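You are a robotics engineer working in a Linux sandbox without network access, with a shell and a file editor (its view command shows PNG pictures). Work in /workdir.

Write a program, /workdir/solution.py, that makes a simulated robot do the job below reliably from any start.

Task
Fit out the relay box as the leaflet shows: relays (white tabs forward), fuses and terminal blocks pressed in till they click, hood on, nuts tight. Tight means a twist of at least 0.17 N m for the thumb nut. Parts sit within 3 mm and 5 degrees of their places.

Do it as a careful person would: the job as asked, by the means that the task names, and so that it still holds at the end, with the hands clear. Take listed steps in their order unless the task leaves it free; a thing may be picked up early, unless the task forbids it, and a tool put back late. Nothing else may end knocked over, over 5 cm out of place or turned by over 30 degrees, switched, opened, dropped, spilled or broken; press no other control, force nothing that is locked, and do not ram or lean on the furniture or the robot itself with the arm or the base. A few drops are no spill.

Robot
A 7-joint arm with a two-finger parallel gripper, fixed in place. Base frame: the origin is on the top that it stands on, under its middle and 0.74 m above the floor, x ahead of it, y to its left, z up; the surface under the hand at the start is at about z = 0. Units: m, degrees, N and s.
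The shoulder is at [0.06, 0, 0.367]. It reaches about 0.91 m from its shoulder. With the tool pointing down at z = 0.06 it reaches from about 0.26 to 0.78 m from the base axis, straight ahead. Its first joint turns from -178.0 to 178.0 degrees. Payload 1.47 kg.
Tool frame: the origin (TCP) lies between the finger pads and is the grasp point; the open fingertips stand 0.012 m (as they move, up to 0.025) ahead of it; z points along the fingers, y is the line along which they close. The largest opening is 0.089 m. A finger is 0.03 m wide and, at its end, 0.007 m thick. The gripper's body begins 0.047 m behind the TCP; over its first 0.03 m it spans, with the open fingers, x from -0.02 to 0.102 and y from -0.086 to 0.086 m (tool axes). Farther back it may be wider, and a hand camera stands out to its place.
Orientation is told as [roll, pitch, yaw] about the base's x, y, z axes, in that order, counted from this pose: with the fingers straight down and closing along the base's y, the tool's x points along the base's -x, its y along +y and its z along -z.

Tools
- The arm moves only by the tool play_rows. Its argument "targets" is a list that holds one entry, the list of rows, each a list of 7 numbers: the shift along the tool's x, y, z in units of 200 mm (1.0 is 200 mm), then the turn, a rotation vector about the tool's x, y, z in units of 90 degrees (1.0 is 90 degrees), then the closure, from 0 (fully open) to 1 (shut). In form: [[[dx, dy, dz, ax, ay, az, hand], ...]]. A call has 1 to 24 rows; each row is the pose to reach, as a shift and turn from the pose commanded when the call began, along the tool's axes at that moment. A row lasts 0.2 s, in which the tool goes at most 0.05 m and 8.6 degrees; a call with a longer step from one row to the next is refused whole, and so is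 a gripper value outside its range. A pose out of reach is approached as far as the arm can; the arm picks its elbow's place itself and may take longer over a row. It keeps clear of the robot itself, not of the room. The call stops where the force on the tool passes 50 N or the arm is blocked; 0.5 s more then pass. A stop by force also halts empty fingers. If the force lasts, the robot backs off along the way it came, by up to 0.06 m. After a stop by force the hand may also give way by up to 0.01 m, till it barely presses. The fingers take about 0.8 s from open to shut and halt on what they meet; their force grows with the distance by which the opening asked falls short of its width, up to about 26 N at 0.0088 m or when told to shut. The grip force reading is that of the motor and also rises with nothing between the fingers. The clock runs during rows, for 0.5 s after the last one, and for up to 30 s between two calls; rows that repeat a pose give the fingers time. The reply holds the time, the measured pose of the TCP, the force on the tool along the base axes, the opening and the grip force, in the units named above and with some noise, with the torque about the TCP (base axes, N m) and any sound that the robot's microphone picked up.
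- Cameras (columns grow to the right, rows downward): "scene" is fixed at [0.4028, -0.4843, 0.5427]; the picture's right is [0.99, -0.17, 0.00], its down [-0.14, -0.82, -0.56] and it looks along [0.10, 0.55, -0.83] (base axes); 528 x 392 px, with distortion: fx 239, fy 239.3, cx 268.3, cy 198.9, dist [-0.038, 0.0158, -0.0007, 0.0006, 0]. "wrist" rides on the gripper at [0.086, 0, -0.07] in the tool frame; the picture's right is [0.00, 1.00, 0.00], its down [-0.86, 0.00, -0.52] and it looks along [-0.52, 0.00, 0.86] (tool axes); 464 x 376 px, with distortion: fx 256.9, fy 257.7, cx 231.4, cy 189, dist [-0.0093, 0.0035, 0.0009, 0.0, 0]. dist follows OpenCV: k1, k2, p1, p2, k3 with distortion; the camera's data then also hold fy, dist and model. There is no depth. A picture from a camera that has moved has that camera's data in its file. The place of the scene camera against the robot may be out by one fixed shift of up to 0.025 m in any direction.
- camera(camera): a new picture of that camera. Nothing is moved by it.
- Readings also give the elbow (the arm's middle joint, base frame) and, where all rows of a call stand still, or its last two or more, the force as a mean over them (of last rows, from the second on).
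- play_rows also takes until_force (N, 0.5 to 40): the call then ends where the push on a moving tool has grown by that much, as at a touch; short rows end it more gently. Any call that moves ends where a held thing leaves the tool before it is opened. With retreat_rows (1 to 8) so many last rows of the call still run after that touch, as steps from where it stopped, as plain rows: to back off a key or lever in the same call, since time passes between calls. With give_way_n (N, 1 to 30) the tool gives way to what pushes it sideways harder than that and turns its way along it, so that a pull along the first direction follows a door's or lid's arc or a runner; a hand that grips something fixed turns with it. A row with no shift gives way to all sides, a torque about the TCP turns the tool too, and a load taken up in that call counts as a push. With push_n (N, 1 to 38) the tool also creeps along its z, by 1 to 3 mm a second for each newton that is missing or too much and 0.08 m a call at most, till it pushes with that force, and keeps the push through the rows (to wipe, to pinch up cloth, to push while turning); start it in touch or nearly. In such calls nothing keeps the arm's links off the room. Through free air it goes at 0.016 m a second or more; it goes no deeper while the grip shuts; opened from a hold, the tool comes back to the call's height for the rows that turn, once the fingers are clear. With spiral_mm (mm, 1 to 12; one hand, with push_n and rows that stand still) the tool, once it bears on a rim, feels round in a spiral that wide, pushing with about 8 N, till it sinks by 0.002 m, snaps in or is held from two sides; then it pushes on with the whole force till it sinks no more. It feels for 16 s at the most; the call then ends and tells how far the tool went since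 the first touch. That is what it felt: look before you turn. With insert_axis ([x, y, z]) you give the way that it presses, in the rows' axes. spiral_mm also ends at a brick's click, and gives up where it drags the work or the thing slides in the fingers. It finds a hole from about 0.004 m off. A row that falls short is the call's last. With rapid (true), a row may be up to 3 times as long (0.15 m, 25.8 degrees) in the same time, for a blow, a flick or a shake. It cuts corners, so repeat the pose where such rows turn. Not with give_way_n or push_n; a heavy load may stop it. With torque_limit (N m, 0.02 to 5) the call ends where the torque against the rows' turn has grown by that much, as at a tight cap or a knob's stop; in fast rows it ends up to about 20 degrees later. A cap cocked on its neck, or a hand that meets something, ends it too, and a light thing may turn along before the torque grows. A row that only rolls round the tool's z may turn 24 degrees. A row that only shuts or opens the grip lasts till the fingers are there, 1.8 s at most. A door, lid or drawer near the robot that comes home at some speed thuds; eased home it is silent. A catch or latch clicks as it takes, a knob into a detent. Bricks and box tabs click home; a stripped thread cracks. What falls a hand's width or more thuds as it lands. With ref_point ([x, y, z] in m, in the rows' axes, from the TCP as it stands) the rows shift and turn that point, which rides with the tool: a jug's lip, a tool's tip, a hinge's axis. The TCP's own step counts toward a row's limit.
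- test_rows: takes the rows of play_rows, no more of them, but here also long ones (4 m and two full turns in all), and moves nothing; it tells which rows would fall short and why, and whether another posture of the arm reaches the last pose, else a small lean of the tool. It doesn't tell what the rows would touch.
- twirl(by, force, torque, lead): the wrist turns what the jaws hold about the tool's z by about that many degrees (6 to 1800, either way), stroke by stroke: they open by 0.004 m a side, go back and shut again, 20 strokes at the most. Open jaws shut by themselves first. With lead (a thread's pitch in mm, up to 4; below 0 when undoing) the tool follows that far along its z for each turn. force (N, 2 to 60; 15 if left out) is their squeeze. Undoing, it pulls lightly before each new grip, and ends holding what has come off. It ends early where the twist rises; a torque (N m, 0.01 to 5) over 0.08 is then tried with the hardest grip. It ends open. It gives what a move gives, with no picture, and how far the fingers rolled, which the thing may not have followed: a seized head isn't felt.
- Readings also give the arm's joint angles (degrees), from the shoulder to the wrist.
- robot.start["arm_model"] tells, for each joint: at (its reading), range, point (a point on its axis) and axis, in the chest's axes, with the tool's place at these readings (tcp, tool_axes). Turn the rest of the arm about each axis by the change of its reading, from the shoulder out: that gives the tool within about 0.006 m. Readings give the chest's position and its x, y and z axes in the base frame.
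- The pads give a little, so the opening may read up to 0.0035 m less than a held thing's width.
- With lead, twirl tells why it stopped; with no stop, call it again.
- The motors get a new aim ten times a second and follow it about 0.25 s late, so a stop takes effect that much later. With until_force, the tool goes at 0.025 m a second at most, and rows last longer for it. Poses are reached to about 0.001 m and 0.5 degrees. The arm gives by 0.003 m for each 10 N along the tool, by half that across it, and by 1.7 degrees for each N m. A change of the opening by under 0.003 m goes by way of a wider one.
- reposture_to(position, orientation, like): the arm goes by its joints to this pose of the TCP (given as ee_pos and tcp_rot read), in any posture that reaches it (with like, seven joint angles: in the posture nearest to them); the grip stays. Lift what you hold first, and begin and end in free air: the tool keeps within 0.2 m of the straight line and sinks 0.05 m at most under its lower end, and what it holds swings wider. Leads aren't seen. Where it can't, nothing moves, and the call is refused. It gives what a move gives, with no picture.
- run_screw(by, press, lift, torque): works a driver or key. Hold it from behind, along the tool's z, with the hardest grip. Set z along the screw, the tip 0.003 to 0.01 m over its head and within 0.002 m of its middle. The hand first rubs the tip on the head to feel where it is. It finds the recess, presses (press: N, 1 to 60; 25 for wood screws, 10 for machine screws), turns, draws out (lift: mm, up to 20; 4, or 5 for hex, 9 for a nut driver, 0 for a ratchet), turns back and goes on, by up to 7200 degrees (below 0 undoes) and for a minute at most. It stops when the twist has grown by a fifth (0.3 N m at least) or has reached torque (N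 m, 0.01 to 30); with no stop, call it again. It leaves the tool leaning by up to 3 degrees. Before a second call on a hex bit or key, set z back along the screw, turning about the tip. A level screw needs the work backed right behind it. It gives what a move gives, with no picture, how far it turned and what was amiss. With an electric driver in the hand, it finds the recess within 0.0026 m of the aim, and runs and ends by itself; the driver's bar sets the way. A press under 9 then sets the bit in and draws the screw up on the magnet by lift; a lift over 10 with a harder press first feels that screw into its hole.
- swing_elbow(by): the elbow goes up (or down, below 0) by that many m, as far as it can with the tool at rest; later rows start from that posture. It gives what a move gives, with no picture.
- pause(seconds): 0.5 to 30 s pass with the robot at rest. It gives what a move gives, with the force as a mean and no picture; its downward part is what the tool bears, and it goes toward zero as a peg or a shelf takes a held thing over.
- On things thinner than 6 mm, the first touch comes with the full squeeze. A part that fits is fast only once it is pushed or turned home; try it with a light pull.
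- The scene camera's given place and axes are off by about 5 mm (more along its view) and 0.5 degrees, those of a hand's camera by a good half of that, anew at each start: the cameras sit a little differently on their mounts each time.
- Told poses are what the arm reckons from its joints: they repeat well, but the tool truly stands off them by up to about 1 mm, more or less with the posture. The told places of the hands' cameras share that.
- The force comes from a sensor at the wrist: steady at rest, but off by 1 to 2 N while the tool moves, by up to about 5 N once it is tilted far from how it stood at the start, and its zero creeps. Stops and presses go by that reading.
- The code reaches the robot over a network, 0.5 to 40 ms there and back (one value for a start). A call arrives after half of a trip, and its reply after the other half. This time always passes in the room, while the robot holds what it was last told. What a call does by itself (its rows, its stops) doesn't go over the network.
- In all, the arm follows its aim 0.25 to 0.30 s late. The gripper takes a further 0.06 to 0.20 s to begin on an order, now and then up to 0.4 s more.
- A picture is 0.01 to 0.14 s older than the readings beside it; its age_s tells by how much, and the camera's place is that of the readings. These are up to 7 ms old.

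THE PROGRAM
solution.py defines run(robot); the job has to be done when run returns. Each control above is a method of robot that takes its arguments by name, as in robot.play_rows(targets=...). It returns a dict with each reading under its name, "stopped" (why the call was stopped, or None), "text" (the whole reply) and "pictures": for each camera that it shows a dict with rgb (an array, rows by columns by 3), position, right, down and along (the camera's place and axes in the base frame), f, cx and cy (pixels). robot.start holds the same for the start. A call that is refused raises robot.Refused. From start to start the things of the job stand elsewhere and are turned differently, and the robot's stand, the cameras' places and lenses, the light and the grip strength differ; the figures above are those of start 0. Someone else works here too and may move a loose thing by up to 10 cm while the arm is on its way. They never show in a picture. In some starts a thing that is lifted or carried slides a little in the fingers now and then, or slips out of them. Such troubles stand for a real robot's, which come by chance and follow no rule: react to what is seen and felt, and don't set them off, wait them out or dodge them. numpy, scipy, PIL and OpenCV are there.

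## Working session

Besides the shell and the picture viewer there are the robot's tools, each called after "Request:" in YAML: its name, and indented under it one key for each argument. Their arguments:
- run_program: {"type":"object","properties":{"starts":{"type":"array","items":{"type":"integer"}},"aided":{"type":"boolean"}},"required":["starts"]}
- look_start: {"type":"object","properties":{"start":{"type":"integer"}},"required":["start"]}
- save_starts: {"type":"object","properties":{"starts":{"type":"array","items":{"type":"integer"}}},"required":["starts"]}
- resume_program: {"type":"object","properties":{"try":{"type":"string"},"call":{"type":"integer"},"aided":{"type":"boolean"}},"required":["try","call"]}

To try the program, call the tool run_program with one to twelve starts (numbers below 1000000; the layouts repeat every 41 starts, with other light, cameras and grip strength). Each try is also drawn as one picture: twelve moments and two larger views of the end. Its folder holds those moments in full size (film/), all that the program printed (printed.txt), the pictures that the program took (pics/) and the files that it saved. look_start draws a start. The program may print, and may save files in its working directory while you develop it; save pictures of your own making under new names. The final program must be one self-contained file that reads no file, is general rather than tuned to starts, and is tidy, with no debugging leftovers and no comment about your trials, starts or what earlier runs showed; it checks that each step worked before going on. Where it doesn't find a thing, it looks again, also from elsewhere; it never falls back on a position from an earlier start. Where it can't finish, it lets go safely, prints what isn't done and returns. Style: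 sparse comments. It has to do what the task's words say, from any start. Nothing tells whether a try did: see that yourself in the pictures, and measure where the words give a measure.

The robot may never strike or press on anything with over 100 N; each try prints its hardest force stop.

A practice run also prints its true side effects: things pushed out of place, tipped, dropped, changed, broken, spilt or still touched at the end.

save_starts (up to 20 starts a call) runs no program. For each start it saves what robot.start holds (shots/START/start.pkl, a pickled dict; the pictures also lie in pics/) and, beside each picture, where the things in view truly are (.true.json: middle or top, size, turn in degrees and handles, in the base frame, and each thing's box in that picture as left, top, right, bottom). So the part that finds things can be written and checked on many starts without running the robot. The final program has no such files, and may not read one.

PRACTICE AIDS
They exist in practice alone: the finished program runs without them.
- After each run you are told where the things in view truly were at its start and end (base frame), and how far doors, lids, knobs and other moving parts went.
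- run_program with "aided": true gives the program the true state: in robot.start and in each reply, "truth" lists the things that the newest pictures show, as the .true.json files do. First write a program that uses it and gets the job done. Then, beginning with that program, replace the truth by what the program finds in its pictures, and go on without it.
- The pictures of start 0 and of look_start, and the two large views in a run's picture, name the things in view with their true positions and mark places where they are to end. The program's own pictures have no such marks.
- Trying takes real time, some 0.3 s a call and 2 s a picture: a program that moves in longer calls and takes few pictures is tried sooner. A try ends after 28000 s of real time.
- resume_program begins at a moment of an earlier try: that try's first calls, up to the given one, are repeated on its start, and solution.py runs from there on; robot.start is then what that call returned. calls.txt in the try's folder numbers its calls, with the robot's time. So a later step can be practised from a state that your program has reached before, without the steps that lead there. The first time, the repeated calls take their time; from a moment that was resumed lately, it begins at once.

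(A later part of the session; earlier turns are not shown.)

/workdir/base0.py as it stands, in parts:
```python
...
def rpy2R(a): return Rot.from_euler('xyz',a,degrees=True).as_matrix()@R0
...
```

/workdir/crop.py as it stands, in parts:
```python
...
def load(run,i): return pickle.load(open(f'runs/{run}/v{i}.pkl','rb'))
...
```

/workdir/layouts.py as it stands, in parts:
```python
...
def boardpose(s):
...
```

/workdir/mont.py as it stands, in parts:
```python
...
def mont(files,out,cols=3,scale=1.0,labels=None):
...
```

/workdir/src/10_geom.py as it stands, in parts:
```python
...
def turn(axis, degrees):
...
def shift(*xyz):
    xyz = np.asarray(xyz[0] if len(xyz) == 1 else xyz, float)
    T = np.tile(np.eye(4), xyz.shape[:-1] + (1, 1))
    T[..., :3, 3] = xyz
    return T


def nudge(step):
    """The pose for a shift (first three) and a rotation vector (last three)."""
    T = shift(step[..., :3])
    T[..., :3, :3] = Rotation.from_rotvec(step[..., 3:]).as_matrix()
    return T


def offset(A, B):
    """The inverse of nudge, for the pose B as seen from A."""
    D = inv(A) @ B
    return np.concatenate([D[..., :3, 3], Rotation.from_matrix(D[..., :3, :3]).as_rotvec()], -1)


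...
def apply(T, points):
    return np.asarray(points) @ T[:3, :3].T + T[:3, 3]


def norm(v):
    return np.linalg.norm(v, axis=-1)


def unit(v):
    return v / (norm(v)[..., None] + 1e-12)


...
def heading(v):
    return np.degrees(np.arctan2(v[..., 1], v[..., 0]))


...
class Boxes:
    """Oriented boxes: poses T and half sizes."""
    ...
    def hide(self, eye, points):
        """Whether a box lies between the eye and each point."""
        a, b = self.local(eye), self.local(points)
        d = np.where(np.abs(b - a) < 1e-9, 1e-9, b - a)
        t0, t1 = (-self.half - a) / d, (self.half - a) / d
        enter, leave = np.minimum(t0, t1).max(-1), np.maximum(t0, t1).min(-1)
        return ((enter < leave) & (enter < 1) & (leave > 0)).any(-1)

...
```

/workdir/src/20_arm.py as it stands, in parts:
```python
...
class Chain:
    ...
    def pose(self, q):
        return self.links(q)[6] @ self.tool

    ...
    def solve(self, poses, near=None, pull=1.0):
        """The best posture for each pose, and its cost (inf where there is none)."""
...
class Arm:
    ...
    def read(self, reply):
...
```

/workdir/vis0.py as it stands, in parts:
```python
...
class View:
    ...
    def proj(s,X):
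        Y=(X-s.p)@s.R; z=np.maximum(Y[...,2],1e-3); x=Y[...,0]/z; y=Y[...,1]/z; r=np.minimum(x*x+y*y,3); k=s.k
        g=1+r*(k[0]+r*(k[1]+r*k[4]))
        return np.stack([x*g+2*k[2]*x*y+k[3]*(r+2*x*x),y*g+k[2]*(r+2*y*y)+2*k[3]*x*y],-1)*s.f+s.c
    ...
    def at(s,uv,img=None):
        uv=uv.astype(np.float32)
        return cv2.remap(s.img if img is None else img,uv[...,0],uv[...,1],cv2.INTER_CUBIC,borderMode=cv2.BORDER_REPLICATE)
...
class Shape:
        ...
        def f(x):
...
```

```bash
cd /workdir && cat base0.py fitbox.py fitparts.py layouts.py survey2.py mont.py solution.py; ls runs/*; ls shots/0 shots/0/pics
```

```text
import numpy as np, cv2, pickle, time
from scipy.spatial.transform import Rotation as Rot
R0=np.diag([-1.,1.,-1.])
def rpy2R(a): return Rot.from_euler('xyz',a,degrees=True).as_matrix()@R0
def R2rpy(R): return Rot.from_matrix(R@R0).as_euler('xyz',degrees=True)
def rz(a): return Rot.from_euler('z',a,degrees=True).as_matrix()
def ry(a): return Rot.from_euler('y',a,degrees=True).as_matrix()
def rx(a): return Rot.from_euler('x',a,degrees=True).as_matrix()
CAM=np.array([0.086,0,-0.07]); CAMR=np.array([[0,1,0],[-0.8563,0,-0.5165],[-0.5165,0,0.8563]]).T
class Arm:
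    def __init__(s,robot):
        s.r=robot; s.hand=0.; s.take(robot.start); s.n=0; s.log=[]
    def take(s,o):
        s.o=o; s.p=np.array(o['ee_pos']); s.R=rpy2R(o['tcp_rot']); return o
    def go(s,p,R=None,hand=None,step=0.04,**k):
        R=s.R if R is None else R
        if hand is not None: s.hand=hand
        while True:
            d=s.R.T@(np.array(p)-s.p); w=Rot.from_matrix(s.R.T@R).as_rotvec(degrees=True)
            n=max(1,int(np.ceil(max(np.linalg.norm(d)/step,np.linalg.norm(w)/8))))
            rows=[[*(d*i/n/0.2),*(w*i/n/90),s.hand] for i in range(1,min(n,24)+1)]
            o=s.take(s.r.play_rows(targets=[[[float(x) for x in r] for r in rows]],**k))
            if n<=24 or o['stopped']: return o
    def repose(s,p,R,**k):
        return s.take(s.r.reposture_to(position=[float(x) for x in p],orientation=[float(x) for x in R2rpy(R)],**k))
    def snap(s,name,cam='wrist'):
        o=s.r.camera(camera=cam)
        P=dict(o['pictures'][cam]); P['p']=s.p; P['R']=s.R; P['truth']=o.get('truth'); P['w']=s.o['gripper_width']
        pickle.dump(P,open(f'{name}.pkl','wb'))
        return o
def lookpose(target,dist,az,el):
    # camera looks at the target along azimuth az, el degrees below the horizon
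    R=rz(az)@ry(-(58.9-el))@R0
    al=R@CAMR[:,2]
    return np.array(target)-al*dist-R@CAM,R
from vis0 import *
from crop import load
from mont import mont
g0=dict(zb=-9,pit=37,ry=44,ra=18,rb=30,fy=-3,fa=14,fb=28,fz=0,hy=-54,hb=14,ha=20,hp=5,hz=0,h6=-76,h3=-21,h5=31,h4=83,sx=87,sy=20,sr=4.5,sz=38,tr=2.7,tz=52,W=220,D=150)
def build(g):
    g={k:v*1e-3 for k,v in g.items()}
    P=[prism(rect(0,0,g['W'],g['D']),-0.024,g['zb'],edges='t')]
    for k in (-1.5,-.5,.5,1.5):
        P.append(prism(rect(k*g['pit'],g['ry'],g['ra'],g['rb']),g['zb'],0,edges='TSB'))
        P.append(prism(rect(k*g['pit'],g['fy'],g['fa'],g['fb']),g['zb'],g['fz'],edges='TSB'))
    for n in (3,4,5,6): P.append(prism(rect(g[f'h{n}'],g['hy'],g['ha']+(n-3)*g['hp'],g['hb']),g['zb'],g['hz'],edges='TSB'))
    for s in (-1,1):
        P.append(prism(disc(s*g['sx'],g['sy'],g['sr'],6),g['zb'],g['sz'],edges='tSB'))
        P.append(prism(disc(s*g['sx'],g['sy'],g['tr'],12),g['sz'],g['tz'],edges='tS'))
    return P
V=[View(load('006_start0',i)) for i in range(11)]
Rb=rz(-45);B=np.array([0.488,-0.035,0.032])+Rb@[0,0.02,0]
g,ps,cs,jit=geofit(V,build,g0,[(Rb,B)],radii=(6,5,4,3,2,2,1.5))
print({k:round(float(v),2) for k,v in g.items()}); print(ps[0][1],Rot.from_matrix(ps[0][0]).as_euler('xyz',degrees=True),cs,np.round(jit*1e3,2))
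sh=Shape(build(g))
mont([draw(V[i],sh,ps[0][0],ps[0][1]+jit[i],3.5,np.array([232,188]),(130,110)) for i in (2,10)],'v/m.png',2)
pickle.dump((g,ps,cs),open('box0.pkl','wb'))
from vis0 import *
from crop import load
from mont import mont
import sys
def relay(g):
    g={k:v*1e-3 for k,v in g.items()}
    return [prism(rect(0,0,g['a'],g['b']),0,g['h']),prism(rect(0,g['ty'],g['ta'],g['tb']),g['h'],g['h']+0.0006,edges='t'),
      prism(rect(0,g['y1'],g['w1'],g['t']),-g['l']+0.002,0,edges='S'),prism(rect(0,g['y2'],g['w2'],g['t']),-g['l']+0.002,0,edges='S'),
      prism(rect(0,g['y1'],g['w1']-g['c'],g['t']*.5),-g['l'],-g['l']+0.002,rect(0,g['y1'],g['w1'],g['t']),edges='SB'),prism(rect(0,g['y2'],g['w2']-g['c'],g['t']*.5),-g['l'],-g['l']+0.002,rect(0,g['y2'],g['w2'],g['t']),edges='SB')]
def fuse(g):
    g={k:v*1e-3 for k,v in g.items()}
    P=[prism(rect(0,0,g['a'],g['b']),0,g['h']-g['ch'],edges='sb'),prism(rect(0,0,g['ca'],g['cb']),g['h']-g['ch'],g['h'],edges='tSB')]
    for s in(-1,1): P+=[prism(rect(0,s*g['y'],g['t'],g['w']),-g['l']+0.002,0,edges='S'),prism(rect(0,s*g['y'],g['t']*.5,g['w']-g['c']),-g['l'],-g['l']+0.002,rect(0,s*g['y'],g['t'],g['w']),edges='SB')]
    return P
def block(g):
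    g={k:v*1e-3 for k,v in g.items()}
    return [prism(rect(0,0,g['a'],g['b']),0,g['h']),prism(rect(0,0,g['pa'],g['pb']),-g['l']+0.002,0,edges='s'),prism(rect(0,0,g['pa']-g['c'],g['pb']-g['c']),-g['l'],-g['l']+0.002,rect(0,0,g['pa'],g['pb']),edges='Sb')]
def search(V,build,g,c,cz,bases):
    sh=Shape(build(g),0.003); best=[]
    for Bs in bases:
      for yaw in range(0,360,6):
        R=rz(yaw)@Bs; t=np.array(c)-R@[0,0,cz]; s=[]
        for v in V:
            i=sh.visible(R.T@(v.p-t)); X=sh.P[i]@R.T+t; uv,n,w=measure(v,X,sh.T[i]@R.T,4); s.append(w*np.exp(-(((v.proj(X)-uv)*n).sum(1)/3)**2))
        best.append((np.concatenate(s).mean(),R,t))
    return max(best,key=lambda x:x[0])[1:]
def do(build,g,items,cz):
    V=[];groups=[];poses=[];st=sorted({i[0] for i in items})
    for k,(s,I,c,bases) in enumerate(items):
        vs=[View(load(f'006_start{s}',i)) for i in I]; poses.append(search(vs,build,g,c,cz,bases)); V+=vs; groups+=[(k,st.index(s))]*len(vs)
    g,ps,cs,jit=geofit(V,build,g,poses,groups=groups,step=0.001,radii=(6,5,4,3,3,2,2,1.5))
    print({k:round(float(v),2) for k,v in g.items()},np.round(np.array(cs)*1e3,1))
    sh=Shape(build(g),0.001)
    return [draw(v,sh,ps[a][0],ps[a][1]+j,3,None,(45,45)) for v,(a,b),j in zip(V,groups,jit)]
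side=[ry(90),ry(-90)]
ims=do(relay,dict(a=16,b=28,h=27,ty=-8,ta=7,tb=6,y1=-7,y2=7,w1=4,w2=9,t=2,l=8,c=2),[(3,(0,1,2),[0.541,-0.364,0.008],side),(3,(3,4,5),[0.585,-0.13,0.016],side),(10,(0,1,2),[0.411,-0.253,0.008],side)],0.010)
ims+=do(fuse,dict(a=10,b=26,h=21,ch=2,ca=12,cb=28,y=7,t=2,w=6.5,l=9,c=2),[(3,(9,10,11),[0.429,-0.165,0.013],[ry(93)]),(10,(3,4,5),[0.393,-0.06,0.013],[ry(93)]),(10,(6,7,8),[0.618,-0.231,0.013],[ry(93)])],0.006)
ims+=do(block,dict(a=17,b=13,h=17,pa=13,pb=6,l=8,c=1.5),[(10,(13,14),[0.616,-0.038,0.017],[ry(90)])],0.0045)
mont(ims,'v/m.png',7)
from survey2 import truth
from vis0 import *
def boardpose(s):
    for ss in (s%41,s%41+41):
        try: T=truth(ss)
        except FileNotFoundError: continue
        for nm,off in (('relay kit board',0),('relay box base',0.02),('relay box leaflet',0.268)):
            for t in T:
                if t['name']==nm:
                    R=rz(t['yaw']); return R,np.array([*t['centre'][:2],0])-R@[0,off,0],nm
    man={6:(180,.38,-.32),13:(180,.38,-.32),22:(0,.32,.32)}
    if s%41 in man:
        a,x,y=man[s%41]; return rz(a),np.array([x,y,0]),'man'
if __name__=='__main__':
    allp=[]
    for s in range(41):
        b=boardpose(s)
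        if b is None: print(s,None); continue
        R,B,nm=b
        d=pickle.load(open(f'shots/{s}/start.pkl','rb'))
        T=truth(s)
        P=np.array([R.T@(np.array(t['centre'])-B) for t in T if t['size'][0]<0.05]); allp.append(P)
        rs=[np.hypot(t['centre'][0]-0.06,t['centre'][1]) for t in T if t['size'][0]<0.05]
        h=[t for t in T if 'hood' in t['name']][0]
        print(s,'yaw',round(np.degrees(np.arctan2(R[1,0],R[0,0]))),'robot',np.round(-R.T@B,2)[:2],'x %.2f %.2f y %.2f %.2f'%(P[:,0].min(),P[:,0].max(),P[:,1].min(),P[:,1].max()),'rs %.2f %.2f'%(min(rs),max(rs)),'hood',np.round(R.T@(np.array(h['centre'])-B),2)[:2],'cam',np.round(R.T@(d['pictures']['scene']['position']-B),2),'tcp',np.round(R.T@(np.array(d['ee_pos'])-B),2))
import json,pickle,sys,glob
import numpy as np
def truth(s):
    th={}
    for c in ('scene','wrist'):
        for t in json.load(open(f'shots/{s}/pics/000_{c}.true.json'))['things']:
            th[(t['name'],tuple(t['centre']))]=t
    return list(th.values())
if __name__=='__main__':
  for s in range(43):
    d=pickle.load(open(f'shots/{s}/start.pkl','rb'))
    T=truth(s)
    big=[(t['name'][-7:],t['centre'][:2],t['yaw']) for t in T if t['name'] in('relay box base','relay kit board','relay box leaflet','clear hood')]
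    odd=[(t['name'].split()[0][:4]+t['name'].split()[1][0],t['tilt'],t['foot_top_z'][1]) for t in T if (('fuse' in t['name'] and abs(t['tilt']-87)>3) or ('fuse' not in t['name'] and t['tilt']>2))]
    r=[np.hypot(*t['centre'][:2]) for t in T if t['size'][0]<0.05]
    print(s,len(r),'r %.2f %.2f'%(min(r),max(r)),big,'\n     ',odd, set(t['name'] for t in T if not any(k in t['name'] for k in('relay','fuse','block','nut','hood'))) or '')
import sys,cv2,numpy as np
def mont(files,out,cols=3,scale=1.0,labels=None):
    ims=[cv2.imread(f) if isinstance(f,str) else f for f in files]
    ims=[cv2.resize(i,None,fx=scale,fy=scale,interpolation=cv2.INTER_CUBIC) if scale!=1 else i.copy() for i in ims]
    h=max(i.shape[0] for i in ims);w=max(i.shape[1] for i in ims)
    rows=(len(ims)+cols-1)//cols
    M=np.zeros((rows*h,cols*w,3),np.uint8)
    for k,i in enumerate(ims):
        if labels: cv2.putText(i,str(labels[k]),(4,16),0,0.5,(0,0,255),2)
        M[k//cols*h:k//cols*h+i.shape[0],k%cols*w:k%cols*w+i.shape[1]]=i
    cv2.imwrite(out,M)
if __name__=='__main__':
    mont(sys.argv[4:],sys.argv[1],int(sys.argv[2]),float(sys.argv[3]),[f.split('/')[-1][:3] for f in sys.argv[4:]])
import numpy as np, cv2, pickle, time
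from scipy.spatial.transform import Rotation as Rot
R0=np.diag([-1.,1.,-1.])
def rpy2R(a): return Rot.from_euler('xyz',a,degrees=True).as_matrix()@R0
def R2rpy(R): return Rot.from_matrix(R@R0).as_euler('xyz',degrees=True)
def rz(a): return Rot.from_euler('z',a,degrees=True).as_matrix()
def ry(a): return Rot.from_euler('y',a,degrees=True).as_matrix()
def rx(a): return Rot.from_euler('x',a,degrees=True).as_matrix()
CAM=np.array([0.086,0,-0.07]); CAMR=np.array([[0,1,0],[-0.8563,0,-0.5165],[-0.5165,0,0.8563]]).T
class Arm:
    def __init__(s,robot):
        s.r=robot; s.hand=0.; s.take(robot.start); s.n=0; s.log=[]
    def take(s,o):
        s.o=o; s.p=np.array(o['ee_pos']); s.R=rpy2R(o['tcp_rot']); return o
    def go(s,p,R=None,hand=None,step=0.04,**k):
        R=s.R if R is None else R
        if hand is not None: s.hand=hand
        while True:
            d=s.R.T@(np.array(p)-s.p); w=Rot.from_matrix(s.R.T@R).as_rotvec(degrees=True)
            n=max(1,int(np.ceil(max(np.linalg.norm(d)/step,np.linalg.norm(w)/8))))
            rows=[[*(d*i/n/0.2),*(w*i/n/90),s.hand] for i in range(1,min(n,24)+1)]
            o=s.take(s.r.play_rows(targets=[[[float(x) for x in r] for r in rows]],**k))
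            if n<=24 or o['stopped']: return o
    def repose(s,p,R,**k):
        return s.take(s.r.reposture_to(position=[float(x) for x in p],orientation=[float(x) for x in R2rpy(R)],**k))
    def snap(s,name,cam='wrist'):
        o=s.r.camera(camera=cam)
        P=dict(o['pictures'][cam]); P['p']=s.p; P['R']=s.R; P['truth']=o.get('truth'); P['w']=s.o['gripper_width']
        pickle.dump(P,open(f'{name}.pkl','wb'))
        return o
def lookpose(target,dist,az,el):
    # camera looks at the target along azimuth az, el degrees below the horizon
    R=rz(az)@ry(-(58.9-el))@R0
    al=R@CAMR[:,2]
    return np.array(target)-al*dist-R@CAM,R
def run(robot):
    LOG=open('log.txt','w')
    def P(*x): print(*x,file=LOG,flush=True)
    a=Arm(robot)
    c=robot.start['pictures']['scene']
    rt,dn,al=c['right'],c['down'],c['along']
    # tool across the view
    z=dn; 
    for k,(x,h) in enumerate(((rt,0),(-al,0),(-al,0.8),(al,0.8))):
        R=np.c_[x,np.cross(z,x),z]
        p=c['position']+al*0.33+dn*0.13
        try:
            a.repose(p,R); a.go(a.p,hand=h); a.snap(f's{k}','scene'); P(k,a.o['joint angles'])
        except robot.Refused as e: P(k,e)
    for k,(t,d,az,el) in enumerate((([0.14,0,0.04],0.3,180,35),([0.14,-0.13,0.04],0.3,140,40),([0.14,0.2,0.05],0.33,200,45))):
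        p,R=lookpose(t,d,az,el)
        try:
            a.repose(p,R); a.go(a.p,hand=0); a.snap(f'p{k}'); P(k,a.o['joint angles'],a.p)
        except robot.Refused as e: P(k,e)
    # tracking
    p=np.array([0.5,-0.2,0.2]); R=rz(180)@R0
    a.repose(p,R); cp,cR=p.copy(),R.copy()
    def rel(d,n=1,still=0,**k):
        nonlocal cp
        dd=cR.T@np.array(d)
        rows=[[*(dd*(i+1)/n/0.2),0,0,0,0] for i in range(n)]; rows+=[rows[-1]]*still
        o=a.take(robot.play_rows(targets=[[[float(x) for x in r] for r in rows]],**k)); cp=cp+d
        P(d,n,still,np.round((a.p-cp)*1e3,1),np.round(Rot.from_matrix(a.R@cR.T).as_rotvec(degrees=True),1),o['time_s'])
    rel([0,0,0]); rel([0,0,0])
    for i in range(2):
        rel([0,0,-0.04],2); rel([0,0,0]); rel([0,0,-0.01],4,2); rel([0,0,-0.002],2); rel([0.001,0,0]); rel([0.0005,0,0]); rel([-0.0005,0,0]);rel([-0.0005,0,0]); rel([0,0,0.05],2,3)
    P(robot.test_rows(targets=[[[0,0,0.2,0,0,0,0],[2,0,0,0,0,0,0]]]))
    P(robot.test_rows(targets=[[[0,0,0.2,0,0,0,0]]]))
    P(robot.test_rows(targets=[[[0,0,0,0,0,1.5,0],[0,0,0,0,0,3,0]]]))
    Rb=rz(-45.05); B=np.array([0.5024,-0.0215,0.0])
    w=lambda x,y,z: B+Rb@np.array([x,y,z])
    D=lambda yaw: rz(yaw-45.05)@R0
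    a.repose(w(0.087,-0.02,0.15),D(0)); a.go(a.p,hand=1)
    for dx,depth in ((0,10),(0,12),(0,14),(0,16),(0.0125,17),(0.015,17),(0.0175,8)):
        z=0.085+0.0245-depth*1e-3
        a.go(w(0.087+dx,-0.005,z),D(0))
        a.go(w(0.087+dx,0.017,z),until_force=2,step=0.0015); P(dx,depth,np.round(Rb.T@(a.p-B)*1e3,1),a.o['stopped'] is not None)
        a.go(w(0.087+dx,-0.005,z))
runs/002_start1:
pics

runs/005_start0:
calls.txt
film
film.png
pics
printed.txt
solution.py
v0.pkl
v1.pkl
v2.pkl
v3.pkl
v4.pkl
v5.pkl
v6.pkl
v7.pkl
v8.pkl

runs/006_start0:
calls.txt
film
film.png
pics
printed.txt
solution.py
v0.pkl
v1.pkl
v10.pkl
v11.pkl
v12.pkl
v13.pkl
v14.pkl
v15.pkl
v16.pkl
v17.pkl
v18.pkl
v19.pkl
v2.pkl
v20.pkl
v3.pkl
v4.pkl
v5.pkl
v6.pkl
v7.pkl
v8.pkl
v9.pkl

runs/006_start10:
calls.txt
film
film.png
pics
printed.txt
solution.py
v0.pkl
v1.pkl
v10.pkl
v11.pkl
v12.pkl
v13.pkl
v14.pkl
v2.pkl
v3.pkl
v4.pkl
v5.pkl
v6.pkl
v7.pkl
v8.pkl

runs/006_start3:
calls.txt
film
film.png
pics
printed.txt
solution.py
v0.pkl
v1.pkl
v10.pkl
v11.pkl
v2.pkl
v3.pkl
v4.pkl
v5.pkl
v6.pkl
v7.pkl
v8.pkl
v9.pkl

runs/007_start0:
calls.txt
f0.pkl
f10.pkl
f3.pkl
f6.pkl
f8.pkl
film
film.png
log.txt
pics
printed.txt
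r0.pkl
r1.pkl
r2.pkl
r3.pkl
r4.pkl
r5.pkl
solution.py

runs/008_start0:
calls.txt
film
film.png
log.txt
p0.pkl
p1.pkl
p2.pkl
pics
printed.txt
s0.pkl
s1.pkl
s2.pkl
s3.pkl
solution.py
shots/0:
pics
start.pkl

shots/0/pics:
000_scene.json
000_scene.png
000_scene.true.json
000_wrist.json
000_wrist.png
000_wrist.true.json
```

View /workdir/start0/pics/000_scene.png

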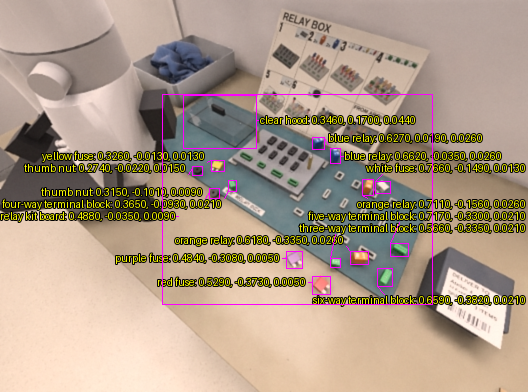

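```bash
cd /workdir && cat crop.py && python -c "
from vis0 import *
from mont import mont
import pickle
ims=[pickle.load(open(f'runs/005_start0/v{i}.pkl','rb'))['rgb'][:,:,::-1] for i in range(9)]
mont(ims,'v/m.png',3,1.0,list(range(9)))
"
```

```text
import pickle,cv2,numpy as np
from mont import mont
def load(run,i): return pickle.load(open(f'runs/{run}/v{i}.pkl','rb'))
def crop(P,c=None,r=50,s=5,flip=False):
    im=P['rgb'][:,:,::-1]
    c=c or (P['cx'],P['cy'])
    if np.isscalar(r): r=(r,r)
    M=np.array([[s,0,-(c[0]-r[0])*s],[0,s,-(c[1]-r[1])*s]],float)
    o=cv2.warpAffine(im,M,(int(2*r[0]*s),int(2*r[1]*s)),flags=cv2.INTER_CUBIC)
    return o[::-1,::-1].copy() if flip else o
```

View /workdir/v/m.png

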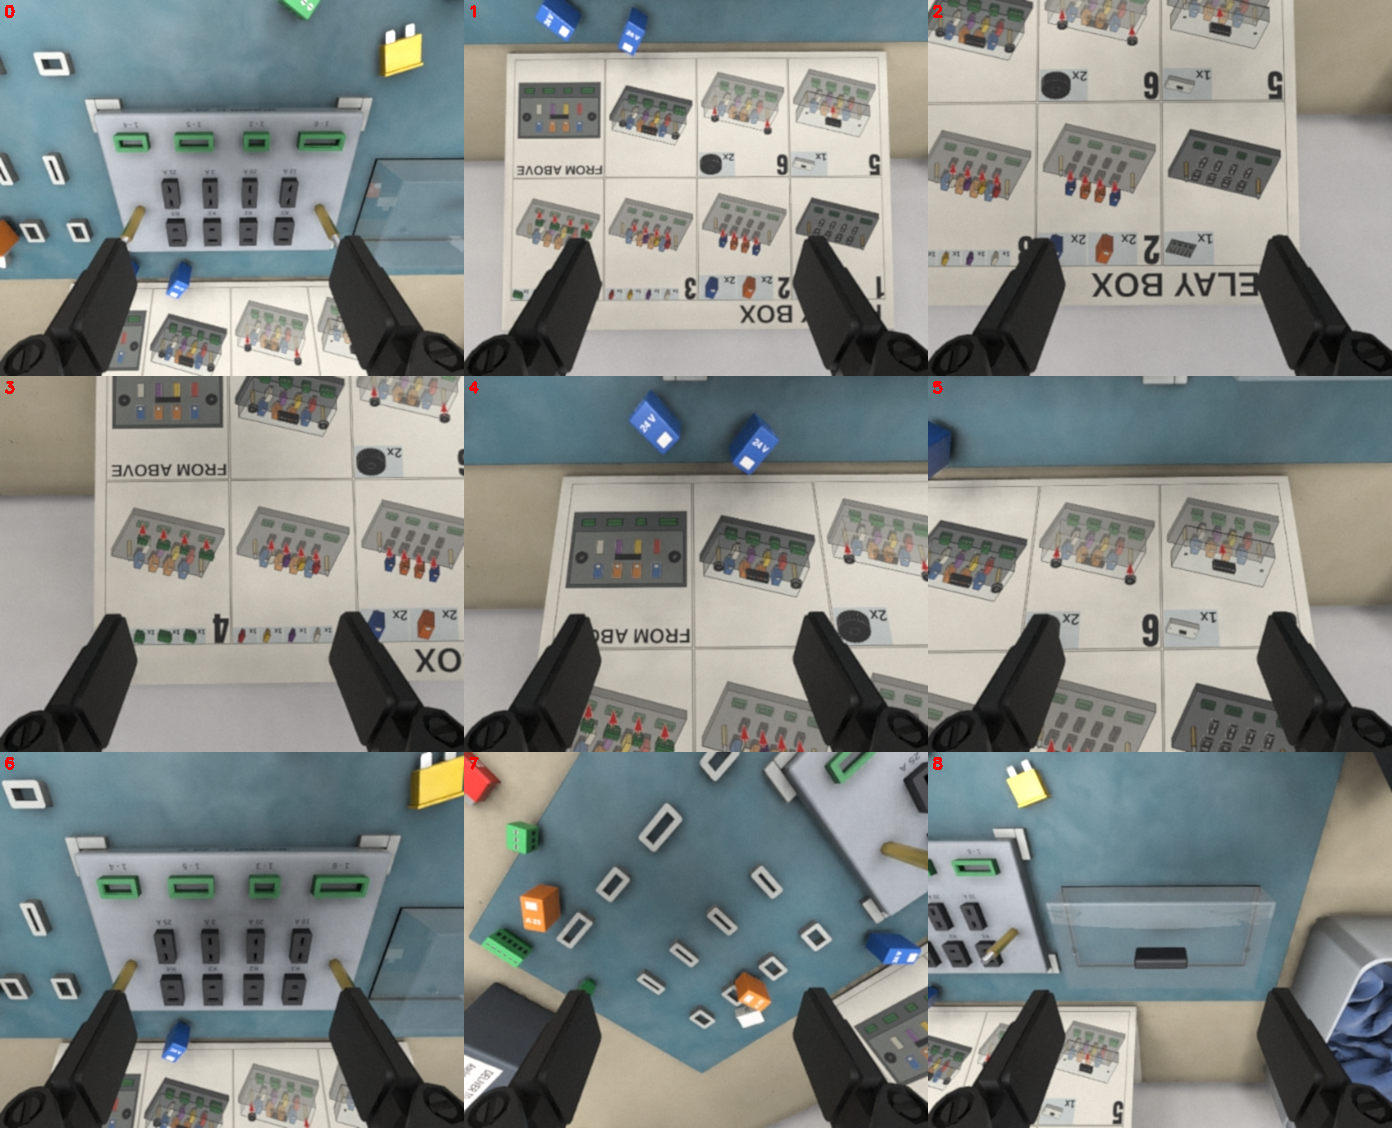

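```bash
cd /workdir && python - <<'E'
from vis0 import *
from layouts import boardpose
from mont import mont
np.set_printoptions(precision=2,suppress=True,linewidth=200)
M=[];C={'scene':[],'wrist':[]}
for s in range(43):
    d=pickle.load(open(f'shots/{s}/start.pkl','rb'))
    R=rpy2R(d['tcp_rot']);p=np.array(d['ee_pos']);v=View(d['pictures']['wrist'])
    M.append(np.r_[R.T@(v.p-p)*1e3,Rot.from_matrix(CAMR.T@R.T@v.R).as_rotvec(degrees=True),v.f[0],v.c,v.rgb.shape[:2]])
    b=boardpose(s)
    if b is None: continue
    Rb,B,_=b
    for c in C:
        v=View(d['pictures'][c])
        G=np.stack(np.meshgrid(np.arange(-.38,.38,.01),np.arange(-.14,.14,.01),[.008]),-1).reshape(-1,3)@Rb.T+B
        uv=v.proj(G); h,w=v.rgb.shape[:2]; ok=(uv>0).all(1)&(uv<[w-1,h-1]).all(1)&((G-v.p)@v.R[:,2]>0.05)
        if ok.sum()<100: continue
        px=v.rgb[uv[ok,1].astype(int),uv[ok,0].astype(int)].astype(float)
        t=px[(px[:,2]>px[:,0]*1.1)&(px.min(1)>20)]
        if len(t)>50:
            m=np.median(t,0); C[c].append([s,len(t)/2128,*m,np.log(m[1]/m[0]),np.log(m[2]/m[1])])
M=np.array(M);print(M.min(0),M.max(0),M.std(0),sep='\n')
for c in C:
    a=np.array(C[c]);print(c,len(a),a.min(0),np.percentile(a,10,0),np.median(a,0),a.max(0),sep='\n')
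print(np.array(C['scene'])[:,:2].T)
E
```

```text
[ 84.9   -1.15 -70.4   -0.2   -0.14  -0.11 256.9  231.4  189.   376.   464.  ]
[ 87.3    1.21 -69.7    0.09   0.16   0.11 256.9  231.4  189.   376.   464.  ]
[0.67 0.71 0.17 0.06 0.07 0.05 0.   0.   0.   0.   0.  ]
scene
40
[  0.     0.6   74.    95.   101.     0.18   0.01]
[  3.9    0.68  86.8  110.8  117.     0.19   0.03]
[ 21.5    0.78  97.   124.   131.5    0.24   0.07]
[ 42.     1.01 116.   144.   156.     0.32   0.12]
wrist
40
[  0.     0.05  80.   106.   117.     0.18   0.02]
[  3.9    0.28  88.7  112.9  123.9    0.22   0.04]
[ 21.5    0.44 102.   130.5  141.5    0.26   0.07]
[ 42.     0.95 133.   165.   173.     0.31   0.15]
[[ 0.    1.    2.    3.    4.    5.    6.    7.    8.    9.   11.   12.   13.   14.   15.   16.   17.   19.   20.   21.   22.   23.   24.   25.   26.   27.   28.   29.   30.   31.   32.   33.
  35.   36.   37.   38.   39.   40.   41.   42.  ]
 [ 0.65  0.89  0.74  0.98  0.75  0.62  0.7   0.8   0.81  0.6   0.75  0.79  0.96  0.73  0.77  0.8   0.89  0.81  0.78  0.73  0.76  1.01  0.78  0.82  0.81  0.72  0.99  1.    0.73  0.81  0.81  0.78
   0.68  1.    0.69  0.8   0.99  0.66  0.75  0.78]]
```

```bash
cd /workdir && cat > src/30_shapes.py <<'E'
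# ---------------------------------------------------------------- the things

def slab(x, y, a, b):
    return np.array([x, y]) + np.array([[-a, -b], [a, -b], [a, b], [-a, b]]) / 2


def ring(x, y, radius, count):
    a = np.arange(count) * 2 * np.pi / count
    return np.c_[x + radius * np.cos(a), y + radius * np.sin(a)]


class Shape:
    """Points on the edges of upright prisms (outline, bottom, top, edges).

    The edges are t, b and s for top, bottom and sides; capitals count only where they are an outline.
    """

    def __init__(self, prisms, solid, step=2.5):
        self.solid, rows = solid, []
        for outline, z0, z1, edges in prisms:
            low, high = (np.c_[outline, np.full(len(outline), z)] for z in (z0, z1))
            side = unit(np.cross(np.roll(low, -1, 0) - low, UP))
            for i in range(len(low)):
                for key, a, b, m, n in (("t", high[i - 1], high[i], side[i - 1], UP),
                                        ("b", low[i - 1], low[i], side[i - 1], -UP),
                                        ("s", low[i], high[i], side[i - 1], side[i])):
                    if key in edges.lower():
                        count = max(1, int(norm(b - a) / step))
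                        rows += [[*(a + u / (count + 1) * (b - a)) * MM, *unit(b - a), *m, *n, key not in edges]
                                 for u in range(1, count + 1)]
        self.points, self.tangents, self.left, self.right, outline = np.split(np.array(rows), [3, 6, 9, 12], 1)
        self.outline = outline[:, 0] > 0

    def visible(self, eyes):
        """Indices of eye and point, for each point that an eye sees."""
        d = unit(eyes[:, None] - self.points)
        a, b = (d * self.left).sum(-1), (d * self.right).sum(-1)
        least = np.minimum(a, b)
        k, i = np.nonzero(np.where(self.outline, a * b < 0, (np.maximum(a, b) > 0) & ((least < 0) | (least > 0.12))))
        free = ~self.solid.hide(eyes[k], self.points[i] + d[k, i] * MM)
        return k[free], i[free]


def spans(prisms):
    return Boxes.of(*[(o[:, 0].min(), o[:, 0].max(), o[:, 1].min(), o[:, 1].max(), z0, z1) for o, z0, z1, _ in prisms])


# The fixture, in the frame of the box: x to the right, y to the back, z up from the table.
BOARD_TOP, BASE_TOP, NEST_TOP, SOCKET_TOP, HEADER_TOP, STUD_TOP = 8, 28, 17, 38, 37, 85
BOARD = (0, -20, 800, 320)
SOCKET_X = (-54, -18, 18, 54)
RELAY_Y, FUSE_Y, HEADER_Y = 43.3, -2.7, -52.8
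HEADER_X = {6: -75, 3: -22, 5: 29, 4: 80}
STUDS = ((-87, 17.2), (87, 17.2))
NESTS = {"relay": [(165 + 50 * k, 55, 19, 27) for k in range(4)],
         "fuse": [(165 + 50 * k, -20, 12.4, 30) for k in range(4)],
         **{ways: [(135 + 60 * k, -110, 7.5 + 5.2 * ways, 16.8)] for k, ways in enumerate((3, 5, 4, 6))}}
SOCKETS = ([(slab(x, RELAY_Y, 18, 30), BASE_TOP, SOCKET_TOP, "TSB") for x in SOCKET_X]
           + [(slab(x, FUSE_Y, 14, 28), BASE_TOP, SOCKET_TOP, "TSB") for x in SOCKET_X]
           + [(slab(x, HEADER_Y, 5 + 5.1 * ways, 14.2), BASE_TOP, HEADER_TOP, "TSB") for ways, x in HEADER_X.items()])
PRISMS = ([(slab(0, 0, 220, 150), BOARD_TOP, BASE_TOP, "t")] + SOCKETS
          + [(slab(*nest), BOARD_TOP, NEST_TOP, "t") for row in NESTS.values() for nest in row]
          + [(ring(*stud, r, 12), z0, z1, "S") for stud in STUDS for r, z0, z1 in ((4.5, BASE_TOP, 73), (2.4, 73, STUD_TOP))])
FIXTURE = Shape(PRISMS, spans(PRISMS), 3)
LEAFLET = shift(0, 0.155, 0) @ turn("x", 63)
SURROUNDS = (Boxes.of((-2000, 2000, -2000, 2000, -100, 0), (-400, 400, -180, 140, 0, BOARD_TOP),
                      *[(a * 94, a * 118.5, b * 59, b * 83.5, BOARD_TOP, NEST_TOP) for a in (-1, 1) for b in (-1, 1)],
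                      (-720, -435, 0, 300, 0, 100), (445, 570, -140, -20, 0, 80), (-2000, 2000, 362, 500, 0, 1500))
             + Boxes.of((-240, 215, -4, 305, -25, 3)).at(LEAFLET))


E
cat > src/40_vision.py <<'E'
# ---------------------------------------------------------------- pictures

class View:
    """A picture with its camera's pose T; `free` marks the pixels that the hand leaves free."""

    def __init__(self, picture, mount=np.eye(4), hand=None):
        self.image = picture["rgb"].astype(np.float32)
        self.told = shift(picture["position"])
        self.told[:3, :3] = Rotation.from_matrix(np.array([picture[k] for k in ("right", "down", "along")]).T).as_matrix()
        self.T = self.told @ mount
        self.focal = np.array([picture["f"], picture.get("fy", picture["f"])])
        self.centre = np.array([picture["cx"], picture["cy"]])
        self.dist = np.array(picture.get("dist", np.zeros(5)), float)
        self.free = np.zeros(self.image.shape[:2], np.uint8)
        self.free[3:-3, 3:-3] = 1
        if hand is not None:
            self.paint(self.free, hand, 0)

    @property
    def eye(self):
        return self.T[:3, 3]

    def project(self, points):
        local = (points - self.eye) @ self.T[:3, :3]
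        z = np.maximum(local[..., 2], 1e-3)
        x, y, k = local[..., 0] / z, local[..., 1] / z, self.dist
        r = np.minimum(x * x + y * y, 3)
        g = 1 + r * (k[0] + r * (k[1] + r * k[4]))
        uv = np.stack([x * g + 2 * k[2] * x * y + k[3] * r, y * g + 2 * k[3] * x * y + k[2] * r], -1)
        return np.where(local[..., 2:] > 1e-3, np.clip(uv * self.focal + self.centre, -3000, 3000), -3000)

    def rays(self, uv):
        K = np.array([[self.focal[0], 0, self.centre[0]], [0, self.focal[1], self.centre[1]], [0, 0, 1]])
        xy = cv2.undistortPoints(np.array(uv, float).reshape(-1, 1, 2), K, self.dist).reshape(-1, 2)
        return unit(np.c_[xy, np.ones(len(xy))] @ self.T[:3, :3].T)

    def paint(self, mask, boxes, value):
        for corners in boxes.corners():
            if ((corners - self.eye) @ self.T[:3, 2]).min() > 0.01:
                hull = cv2.convexHull((self.project(corners) * 8).astype(np.int32))
                cv2.fillConvexPoly(mask, hull, value, shift=3)

    def edges(self, shape, poses, reach, blockers=None):
        """Seeks the shape's edges within `reach` pixels, for each pose.

        Gives the pose's index, the point, its miss in pixels, the gradient of that and the edge's strength.
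        """
        R, t = poses[:, :3, :3], poses[:, :3, 3]
        k, i = shape.visible(np.einsum("ki,kij->kj", self.eye - t, R))
        X = np.einsum("nij,nj->ni", R[k], shape.points[i]) + t[k]
        uv = self.project(X)
        keep = sample(self.free, uv, cv2.INTER_NEAREST) > 0
        if blockers is not None:
            keep[keep] = ~blockers.hide(self.eye, X[keep] + unit(self.eye - X[keep]) * 3 * MM)
        k, i, X, uv = k[keep], i[keep], X[keep], uv[keep]
        along = unit(self.project(X + np.einsum("nij,nj->ni", R[k], shape.tangents[i]) * 1e-4) - uv)
        across = along[:, ::-1] * [-1, 1]
        steps = np.arange(-reach - 1, reach + 1.01, 0.5)
        line = uv[:, None] + steps[:, None] * across[:, None]
        profile = sum(sample(self.image, line + s * along[:, None], cv2.INTER_CUBIC) for s in (-0.7, 0.7)) / 2
        slope, steps = norm(profile[:, 2:] - profile[:, :-2]), steps[1:-1]
        peak = (slope[:, 1:-1] >= slope[:, 2:]) & (slope[:, 1:-1] > slope[:, :-2])
        merit = peak * np.sqrt(slope[:, 1:-1]) * np.exp(-(steps[1:-1] / reach) ** 2)
        j, n = merit.argmax(1) + 1, np.arange(len(k))
        a, b, c = slope[n, j - 1], slope[n, j], slope[n, j + 1]
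        miss = steps[j] + 0.5 * np.clip(0.5 * (a - c) / np.minimum(a - 2 * b + c, -1e-6), -1, 1)
        local = (X - self.eye) @ self.T[:3, :3]
        g = across * self.focal / local[:, 2:]
        g = np.c_[g, -(g * local[:, :2]).sum(1) / local[:, 2]] @ self.T[:3, :3].T
        return k, X, miss, g, peak.any(1) * np.clip((b - 3) / 12, 0, 1)


def sample(image, uv, how=cv2.INTER_LINEAR):
    flat = np.reshape(uv, (-1, 2))
    grid = np.zeros((len(flat) // 1024 + 1, 1024, 2), np.float32)
    grid.reshape(-1, 2)[:len(flat)] = flat
    values = cv2.remap(image, grid, None, how).reshape(-1, *image.shape[2:])
    return values[:len(flat)].reshape(np.shape(uv)[:-1] + image.shape[2:])


def twist(T, X, g):
    """Turns gradients by the points X into gradients by a nudge of the pose T."""
    R = T[..., :3, :3]
    return np.concatenate([np.einsum("...i,...ij->...j", v, R) for v in (g, np.cross(X - T[..., :3, 3], g))], -1)


def trust(miss, strength, reach):
    return strength / (1 + (miss / (0.2 * reach)) ** 2)


def fit(views, shape, poses, reaches, slack, blockers=None, anchor=None):
    """Moves each pose onto the edges in the views.

    `slack` (six numbers) says how far a pose may stray: in each step, or from the anchor if there is one.
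    """
    poses = np.reshape(poses, (-1, 4, 4))
    stiff = np.diag(1 / np.square(slack)) if np.ndim(slack) == 1 else slack
    for reach in reaches:
        found = [view.edges(shape, poses, reach, blockers) for view in views]
        k, X, miss, g, strength = (np.concatenate(column) for column in zip(*found))
        J, step = twist(poses[k], X, g), np.zeros((len(poses), 6))
        pull = 0 if anchor is None else offset(poses, anchor) @ stiff
        member = (k == np.arange(len(poses))[:, None]).astype(float)
        for scale in (2, 1):
            w = trust(miss - (J * step[k]).sum(1), strength, reach * scale) / (0.4 * reach) ** 2
            H = (member @ (w[:, None, None] * J[:, :, None] * J[:, None]).reshape(-1, 36)).reshape(-1, 6, 6)
            step = np.linalg.solve(H + stiff, (member @ ((w * miss)[:, None] * J) + pull)[..., None])[..., 0]
        poses = poses @ nudge(step)
    return poses


def support(views, shape, poses, blockers=None):
    """The share of the shape's edges that the views bear out, for each pose."""
    poses = np.reshape(poses, (-1, 4, 4))
    k, _, miss, _, strength = (np.concatenate(c) for c in zip(*[v.edges(shape, poses, 2, blockers) for v in views]))
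    return np.bincount(k, strength * np.exp(-(miss / 0.8) ** 2), len(poses)) / (np.bincount(k, None, len(poses)) + 5)


def calibrate(views, box, mount, reaches):
    """Fits the pose of the box and the wrist camera's place on its mount to views from several sides."""
    count = len(views)
    stiff = np.diag(1 / np.r_[[0.02, 0.02, 0.002, 0.003, 0.003, 0.1], [0.002] * 3, [0.005] * 3, [0.0005] * 3 * count] ** 2)
    jitter = np.zeros((count, 3))
    for reach in reaches:
        rows, misses, strengths = [], [], []
        for n, view in enumerate(views):
            view.T = shift(jitter[n]) @ view.told @ mount
            _, X, miss, g, strength = view.edges(FIXTURE, box[None], reach)
            J = np.zeros((len(X), 12 + 3 * count))
            J[:, :6], J[:, 6:12], J[:, 12 + 3 * n:15 + 3 * n] = twist(box, X, g), -twist(view.T, X, g), -g
            rows.append(J), misses.append(miss), strengths.append(strength)
        J, miss, strength = map(np.concatenate, (rows, misses, strengths))
        level = shift(box[0, 3], box[1, 3], 0) @ turn("z", heading(box[:3, 0]))
        pull = stiff @ np.r_[offset(box, level), offset(mount, np.eye(4)), -jitter.ravel()]
        step = np.zeros(len(stiff))
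        for scale in (3, 2, 1):
            w = trust(miss - J @ step, strength, reach * scale) / (0.5 * reach) ** 2
            step = np.linalg.solve((J.T * w) @ J + stiff, (J.T * w) @ miss + pull)
        box, mount, jitter = box @ nudge(step[:6]), mount @ nudge(step[6:12]), jitter + step[12:].reshape(-1, 3)
    for n, view in enumerate(views):
        view.T = shift(jitter[n]) @ view.told @ mount
    return box, mount


def plan_view(views, frame, half, step, height, maps):
    """The mean of the maps of the views over a level square about a frame, and how many views see each cell."""
    line = np.arange(-half, half + step / 2, step)
    points = apply(frame, np.stack([*np.meshgrid(line, line), np.full((len(line),) * 2, height)], -1))
    total = seen = 0
    for view, values in zip(views, maps):
        uv = view.project(points)
        free = sample(view.free, uv, cv2.INTER_NEAREST)
        total, seen = total + (sample(values, uv).T * free.T).T, seen + free
    return (total.T / np.maximum(seen, 1).T).T.astype(np.float32), seen


def match(views, maps, frame, half, step, height, pattern, yaws):
    """The level pose near a frame at which a pattern (a function of x and y in mm) fits the maps best."""
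    plan, _ = plan_view(views, frame, half, step, height, maps)
    middle, best = len(plan) // 2, (-np.inf, None)
    reach = int(pattern.reach * MM / step)
    x, y = np.meshgrid(*[np.arange(-reach, reach + 1) * step / MM] * 2)
    for yaw in yaws:
        c, s = np.cos(np.radians(yaw)), np.sin(np.radians(yaw))
        kernel = pattern(c * x + s * y, c * y - s * x).astype(np.float32)
        score = cv2.filter2D(plan, -1, kernel, borderType=cv2.BORDER_CONSTANT) / np.abs(kernel).sum()
        row, column = np.unravel_index(score.argmax(), score.shape)
        if score.max() > best[0]:
            best = score.max(), frame @ shift((column - middle) * step, (row - middle) * step, 0) @ turn("z", yaw)
    return best


class Pattern:
    """A sum of rectangles (x, y, width, depth, value)."""

    def __init__(self, *rectangles):
        self.rectangles = rectangles
        self.reach = max(np.hypot(abs(x) + a / 2, abs(y) + b / 2) for x, y, a, b, _ in rectangles)

    def __call__(self, u, v):
        return sum(value * ((np.abs(u - x) < a / 2) & (np.abs(v - y) < b / 2)) for x, y, a, b, value in self.rectangles)


def tints(view):
    """Brightness and two colour ratios, all logarithmic."""
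    r, g, b = np.log(cv2.GaussianBlur(view.image, (0, 0), 0.8) + 6).transpose(2, 0, 1)
    return (r + g + b) / 3, g - r, b - g


def find_board(views):
    """The frame of the box, from the teal board that it stands on; the front of the board faces the robot."""
    maps = []
    for view in views:
        light, green, blue = tints(view)
        teal = (green > 0.12) & (green < 0.55) & (blue > -0.04) & (blue < 0.22) & (light > 3.6)
        table = (green < 0) & (blue < -0.1) & (light > 4.3)
        maps.append(teal - table.astype(np.float32))
    outline = Pattern((0, 0, *BOARD[2:], 1.5), (0, 0, BOARD[2] + 80, BOARD[3] + 80, -0.5))
    score, board = match(views, maps, np.eye(4), 1.1, 0.008, BOARD_TOP * MM, outline, np.arange(0, 180, 1.5))
    if inv(board)[1, 3] > 0:
        board = board @ turn("z", 180)
    return score, board @ shift(-BOARD[0] * MM, -BOARD[1] * MM, 0)


def find_box(view, near):
    """The frame of the box, from its dark sockets and green headers."""
    light = np.log(view.image[..., 2] + 6)
    dark = np.clip(cv2.GaussianBlur(light, (0, 0), 12) - light, -0.4, 0.4)
    sockets = Pattern(*[(*o.mean(0), *np.ptp(o, axis=0), 4) for o, *_ in SOCKETS], (0, 0, 200, 140, -1))
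    box = match([view], [dark], near, 0.25, 0.002, 0.033, sockets, np.r_[-12:12.1:1, 168:192.1:1])[1]
    box = fit([view], FIXTURE, box, (4, 3, 3, 2, 2), (0.01, 0.01, 0.003, 1e-4, 1e-4, 0.05))[0]
    return support([view], FIXTURE, box)[0], box


E
cat > lib.py <<'E'
import glob as _g
for _f in sorted(_g.glob('/workdir/src/[0-8]*.py')):
    exec(compile(open(_f).read(),_f,'exec'))
import pickle,time,sys,json
from mont import mont
np.set_printoptions(precision=2,suppress=True,linewidth=200)
def dots(v,shape,T,s=3,c=None,r=None,extra=None):
    k,i=shape.visible(apply(inv(T),v.eye)[None]); uv=v.project(apply(T,shape.points[i]))
    c=uv.mean(0) if c is None else np.array(c); r=np.abs(uv-c).max(0)+8 if r is None else np.array(r)
    M=np.array([[s,0,-(c[0]-r[0])*s],[0,s,-(c[1]-r[1])*s]],float)
    o=cv2.warpAffine(np.clip(v.image,0,255).astype(np.uint8)[:,:,::-1],M,(int(2*r[0]*s),int(2*r[1]*s)),flags=cv2.INTER_CUBIC)
    for q in (uv-c+r)*s: cv2.circle(o,(int(q[0]*16),int(q[1]*16)),12,(255,0,255),-1,cv2.LINE_AA,4)
    return o
E
cat > t_board.py <<'E'
from lib import *
from layouts import boardpose
for s in range(43):
    d=pickle.load(open(f'shots/{s}/start.pkl','rb'))
    t=time.time(); sc,B=find_board([View(p) for p in d['pictures'].values()]); b=boardpose(s)
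    if b is None: print(s,round(sc,2),B[:2,3],heading(B[:3,0])); continue
    T=shift(b[1]);T[:3,:3]=b[0];T=T@shift(0,.02,0)
    o=offset(T,B); print(s,round(sc,2),o[:2]*1e3,round(np.degrees(o[5]),1),round(time.time()-t,1),end=' | ')
E
python t_board.py
```

```text
0 0.49 [4.06 7.77] -1.5 0.4 | 1 0.56 [0.71 2.83] -0.0 0.4 | 2 0.52 [19.09 -2.82] -0.0 0.4 | 3 0.6 [ 9.19 -9.19] -0.0 0.4 | 4 0.59 [32.53 -3.53] -0.0 0.4 | 5 0.55 [  7.78 -19.79] -0.0 0.4 | 6 0.6 [19.48 -0.01] 1.5 0.4 | 7 0.65 [-35.48 -16.01] -1.5 0.4 | 8 0.63 [-4.24 -8.28] -0.0 0.4 | 9 0.44 [0. 0.] 0.0 0.4 | 10 0.57 [0.43 0.05] -45.000000000000014
11 0.58 [ 0.52 -0.01] -1.5 0.4 | 12 0.65 [8.3  7.97] -1.5 0.4 | 13 0.61 [-4.  8.] 0.0 0.4 | 14 0.56 [11.48 -8.01] 1.5 0.4 | 15 0.62 [ 6.36 -3.33] -0.0 0.4 | 16 0.65 [14.85 -2.82] -0.0 0.4 | 17 0.59 [-14.85  19.29] -0.0 0.4 | 18 0.54 [ 0.34 -0.32] -91.50000000000001
19 0.62 [ 0.71 -8.99] -0.0 0.4 | 20 0.62 [8. 8.] -0.0 0.4 | 21 0.58 [ 4. -8.] 0.0 0.4 | 22 0.62 [-7.48  7.99] -1.5 0.4 | 23 0.63 [ 0.71 -8.99] -0.0 0.4 | 24 0.56 [ 7.78 -3.54] -0.0 0.4 | 25 0.51 [ 2.12 -8.99] -0.0 0.4 | 26 0.58 [-0.89 -2.63] -1.5 0.4 | 27 0.51 [ 2.12 19.81] -0.0 0.4 | 28 0.66 [2. 0.] -0.0 0.4 | 29 0.63 [  7.78 -14.14] -0.0 0.4 | 30 0.63 [12. -8.] -0.0 0.4 | 31 0.64 [-9.19  2.12] -0.0 0.4 | 32 0.65 [ 3.54 -3.33] -0.0 0.4 | 33 0.57 [ 7.78 -3.33] -0.0 0.4 | 34 0.57 [0.31 0.33] 1.5000000000000002
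35 0.5 [-4.95 -2.82] -0.0 0.4 | 36 0.59 [-9.19 -8.99] -0.0 0.4 | 37 0.57 [-16.26  -2.82] -0.0 0.4 | 38 0.55 [19.8   2.13] -0.0 0.4 | 39 0.55 [13.44 -8.99] -0.0 0.4 | 40 0.6 [-0.  0.] -0.0 0.4 | 41 0.61 [-2.12  2.12] -0.0 0.4 | 42 0.6 [-4.95 -2.82] -0.0 0.4 | 
```

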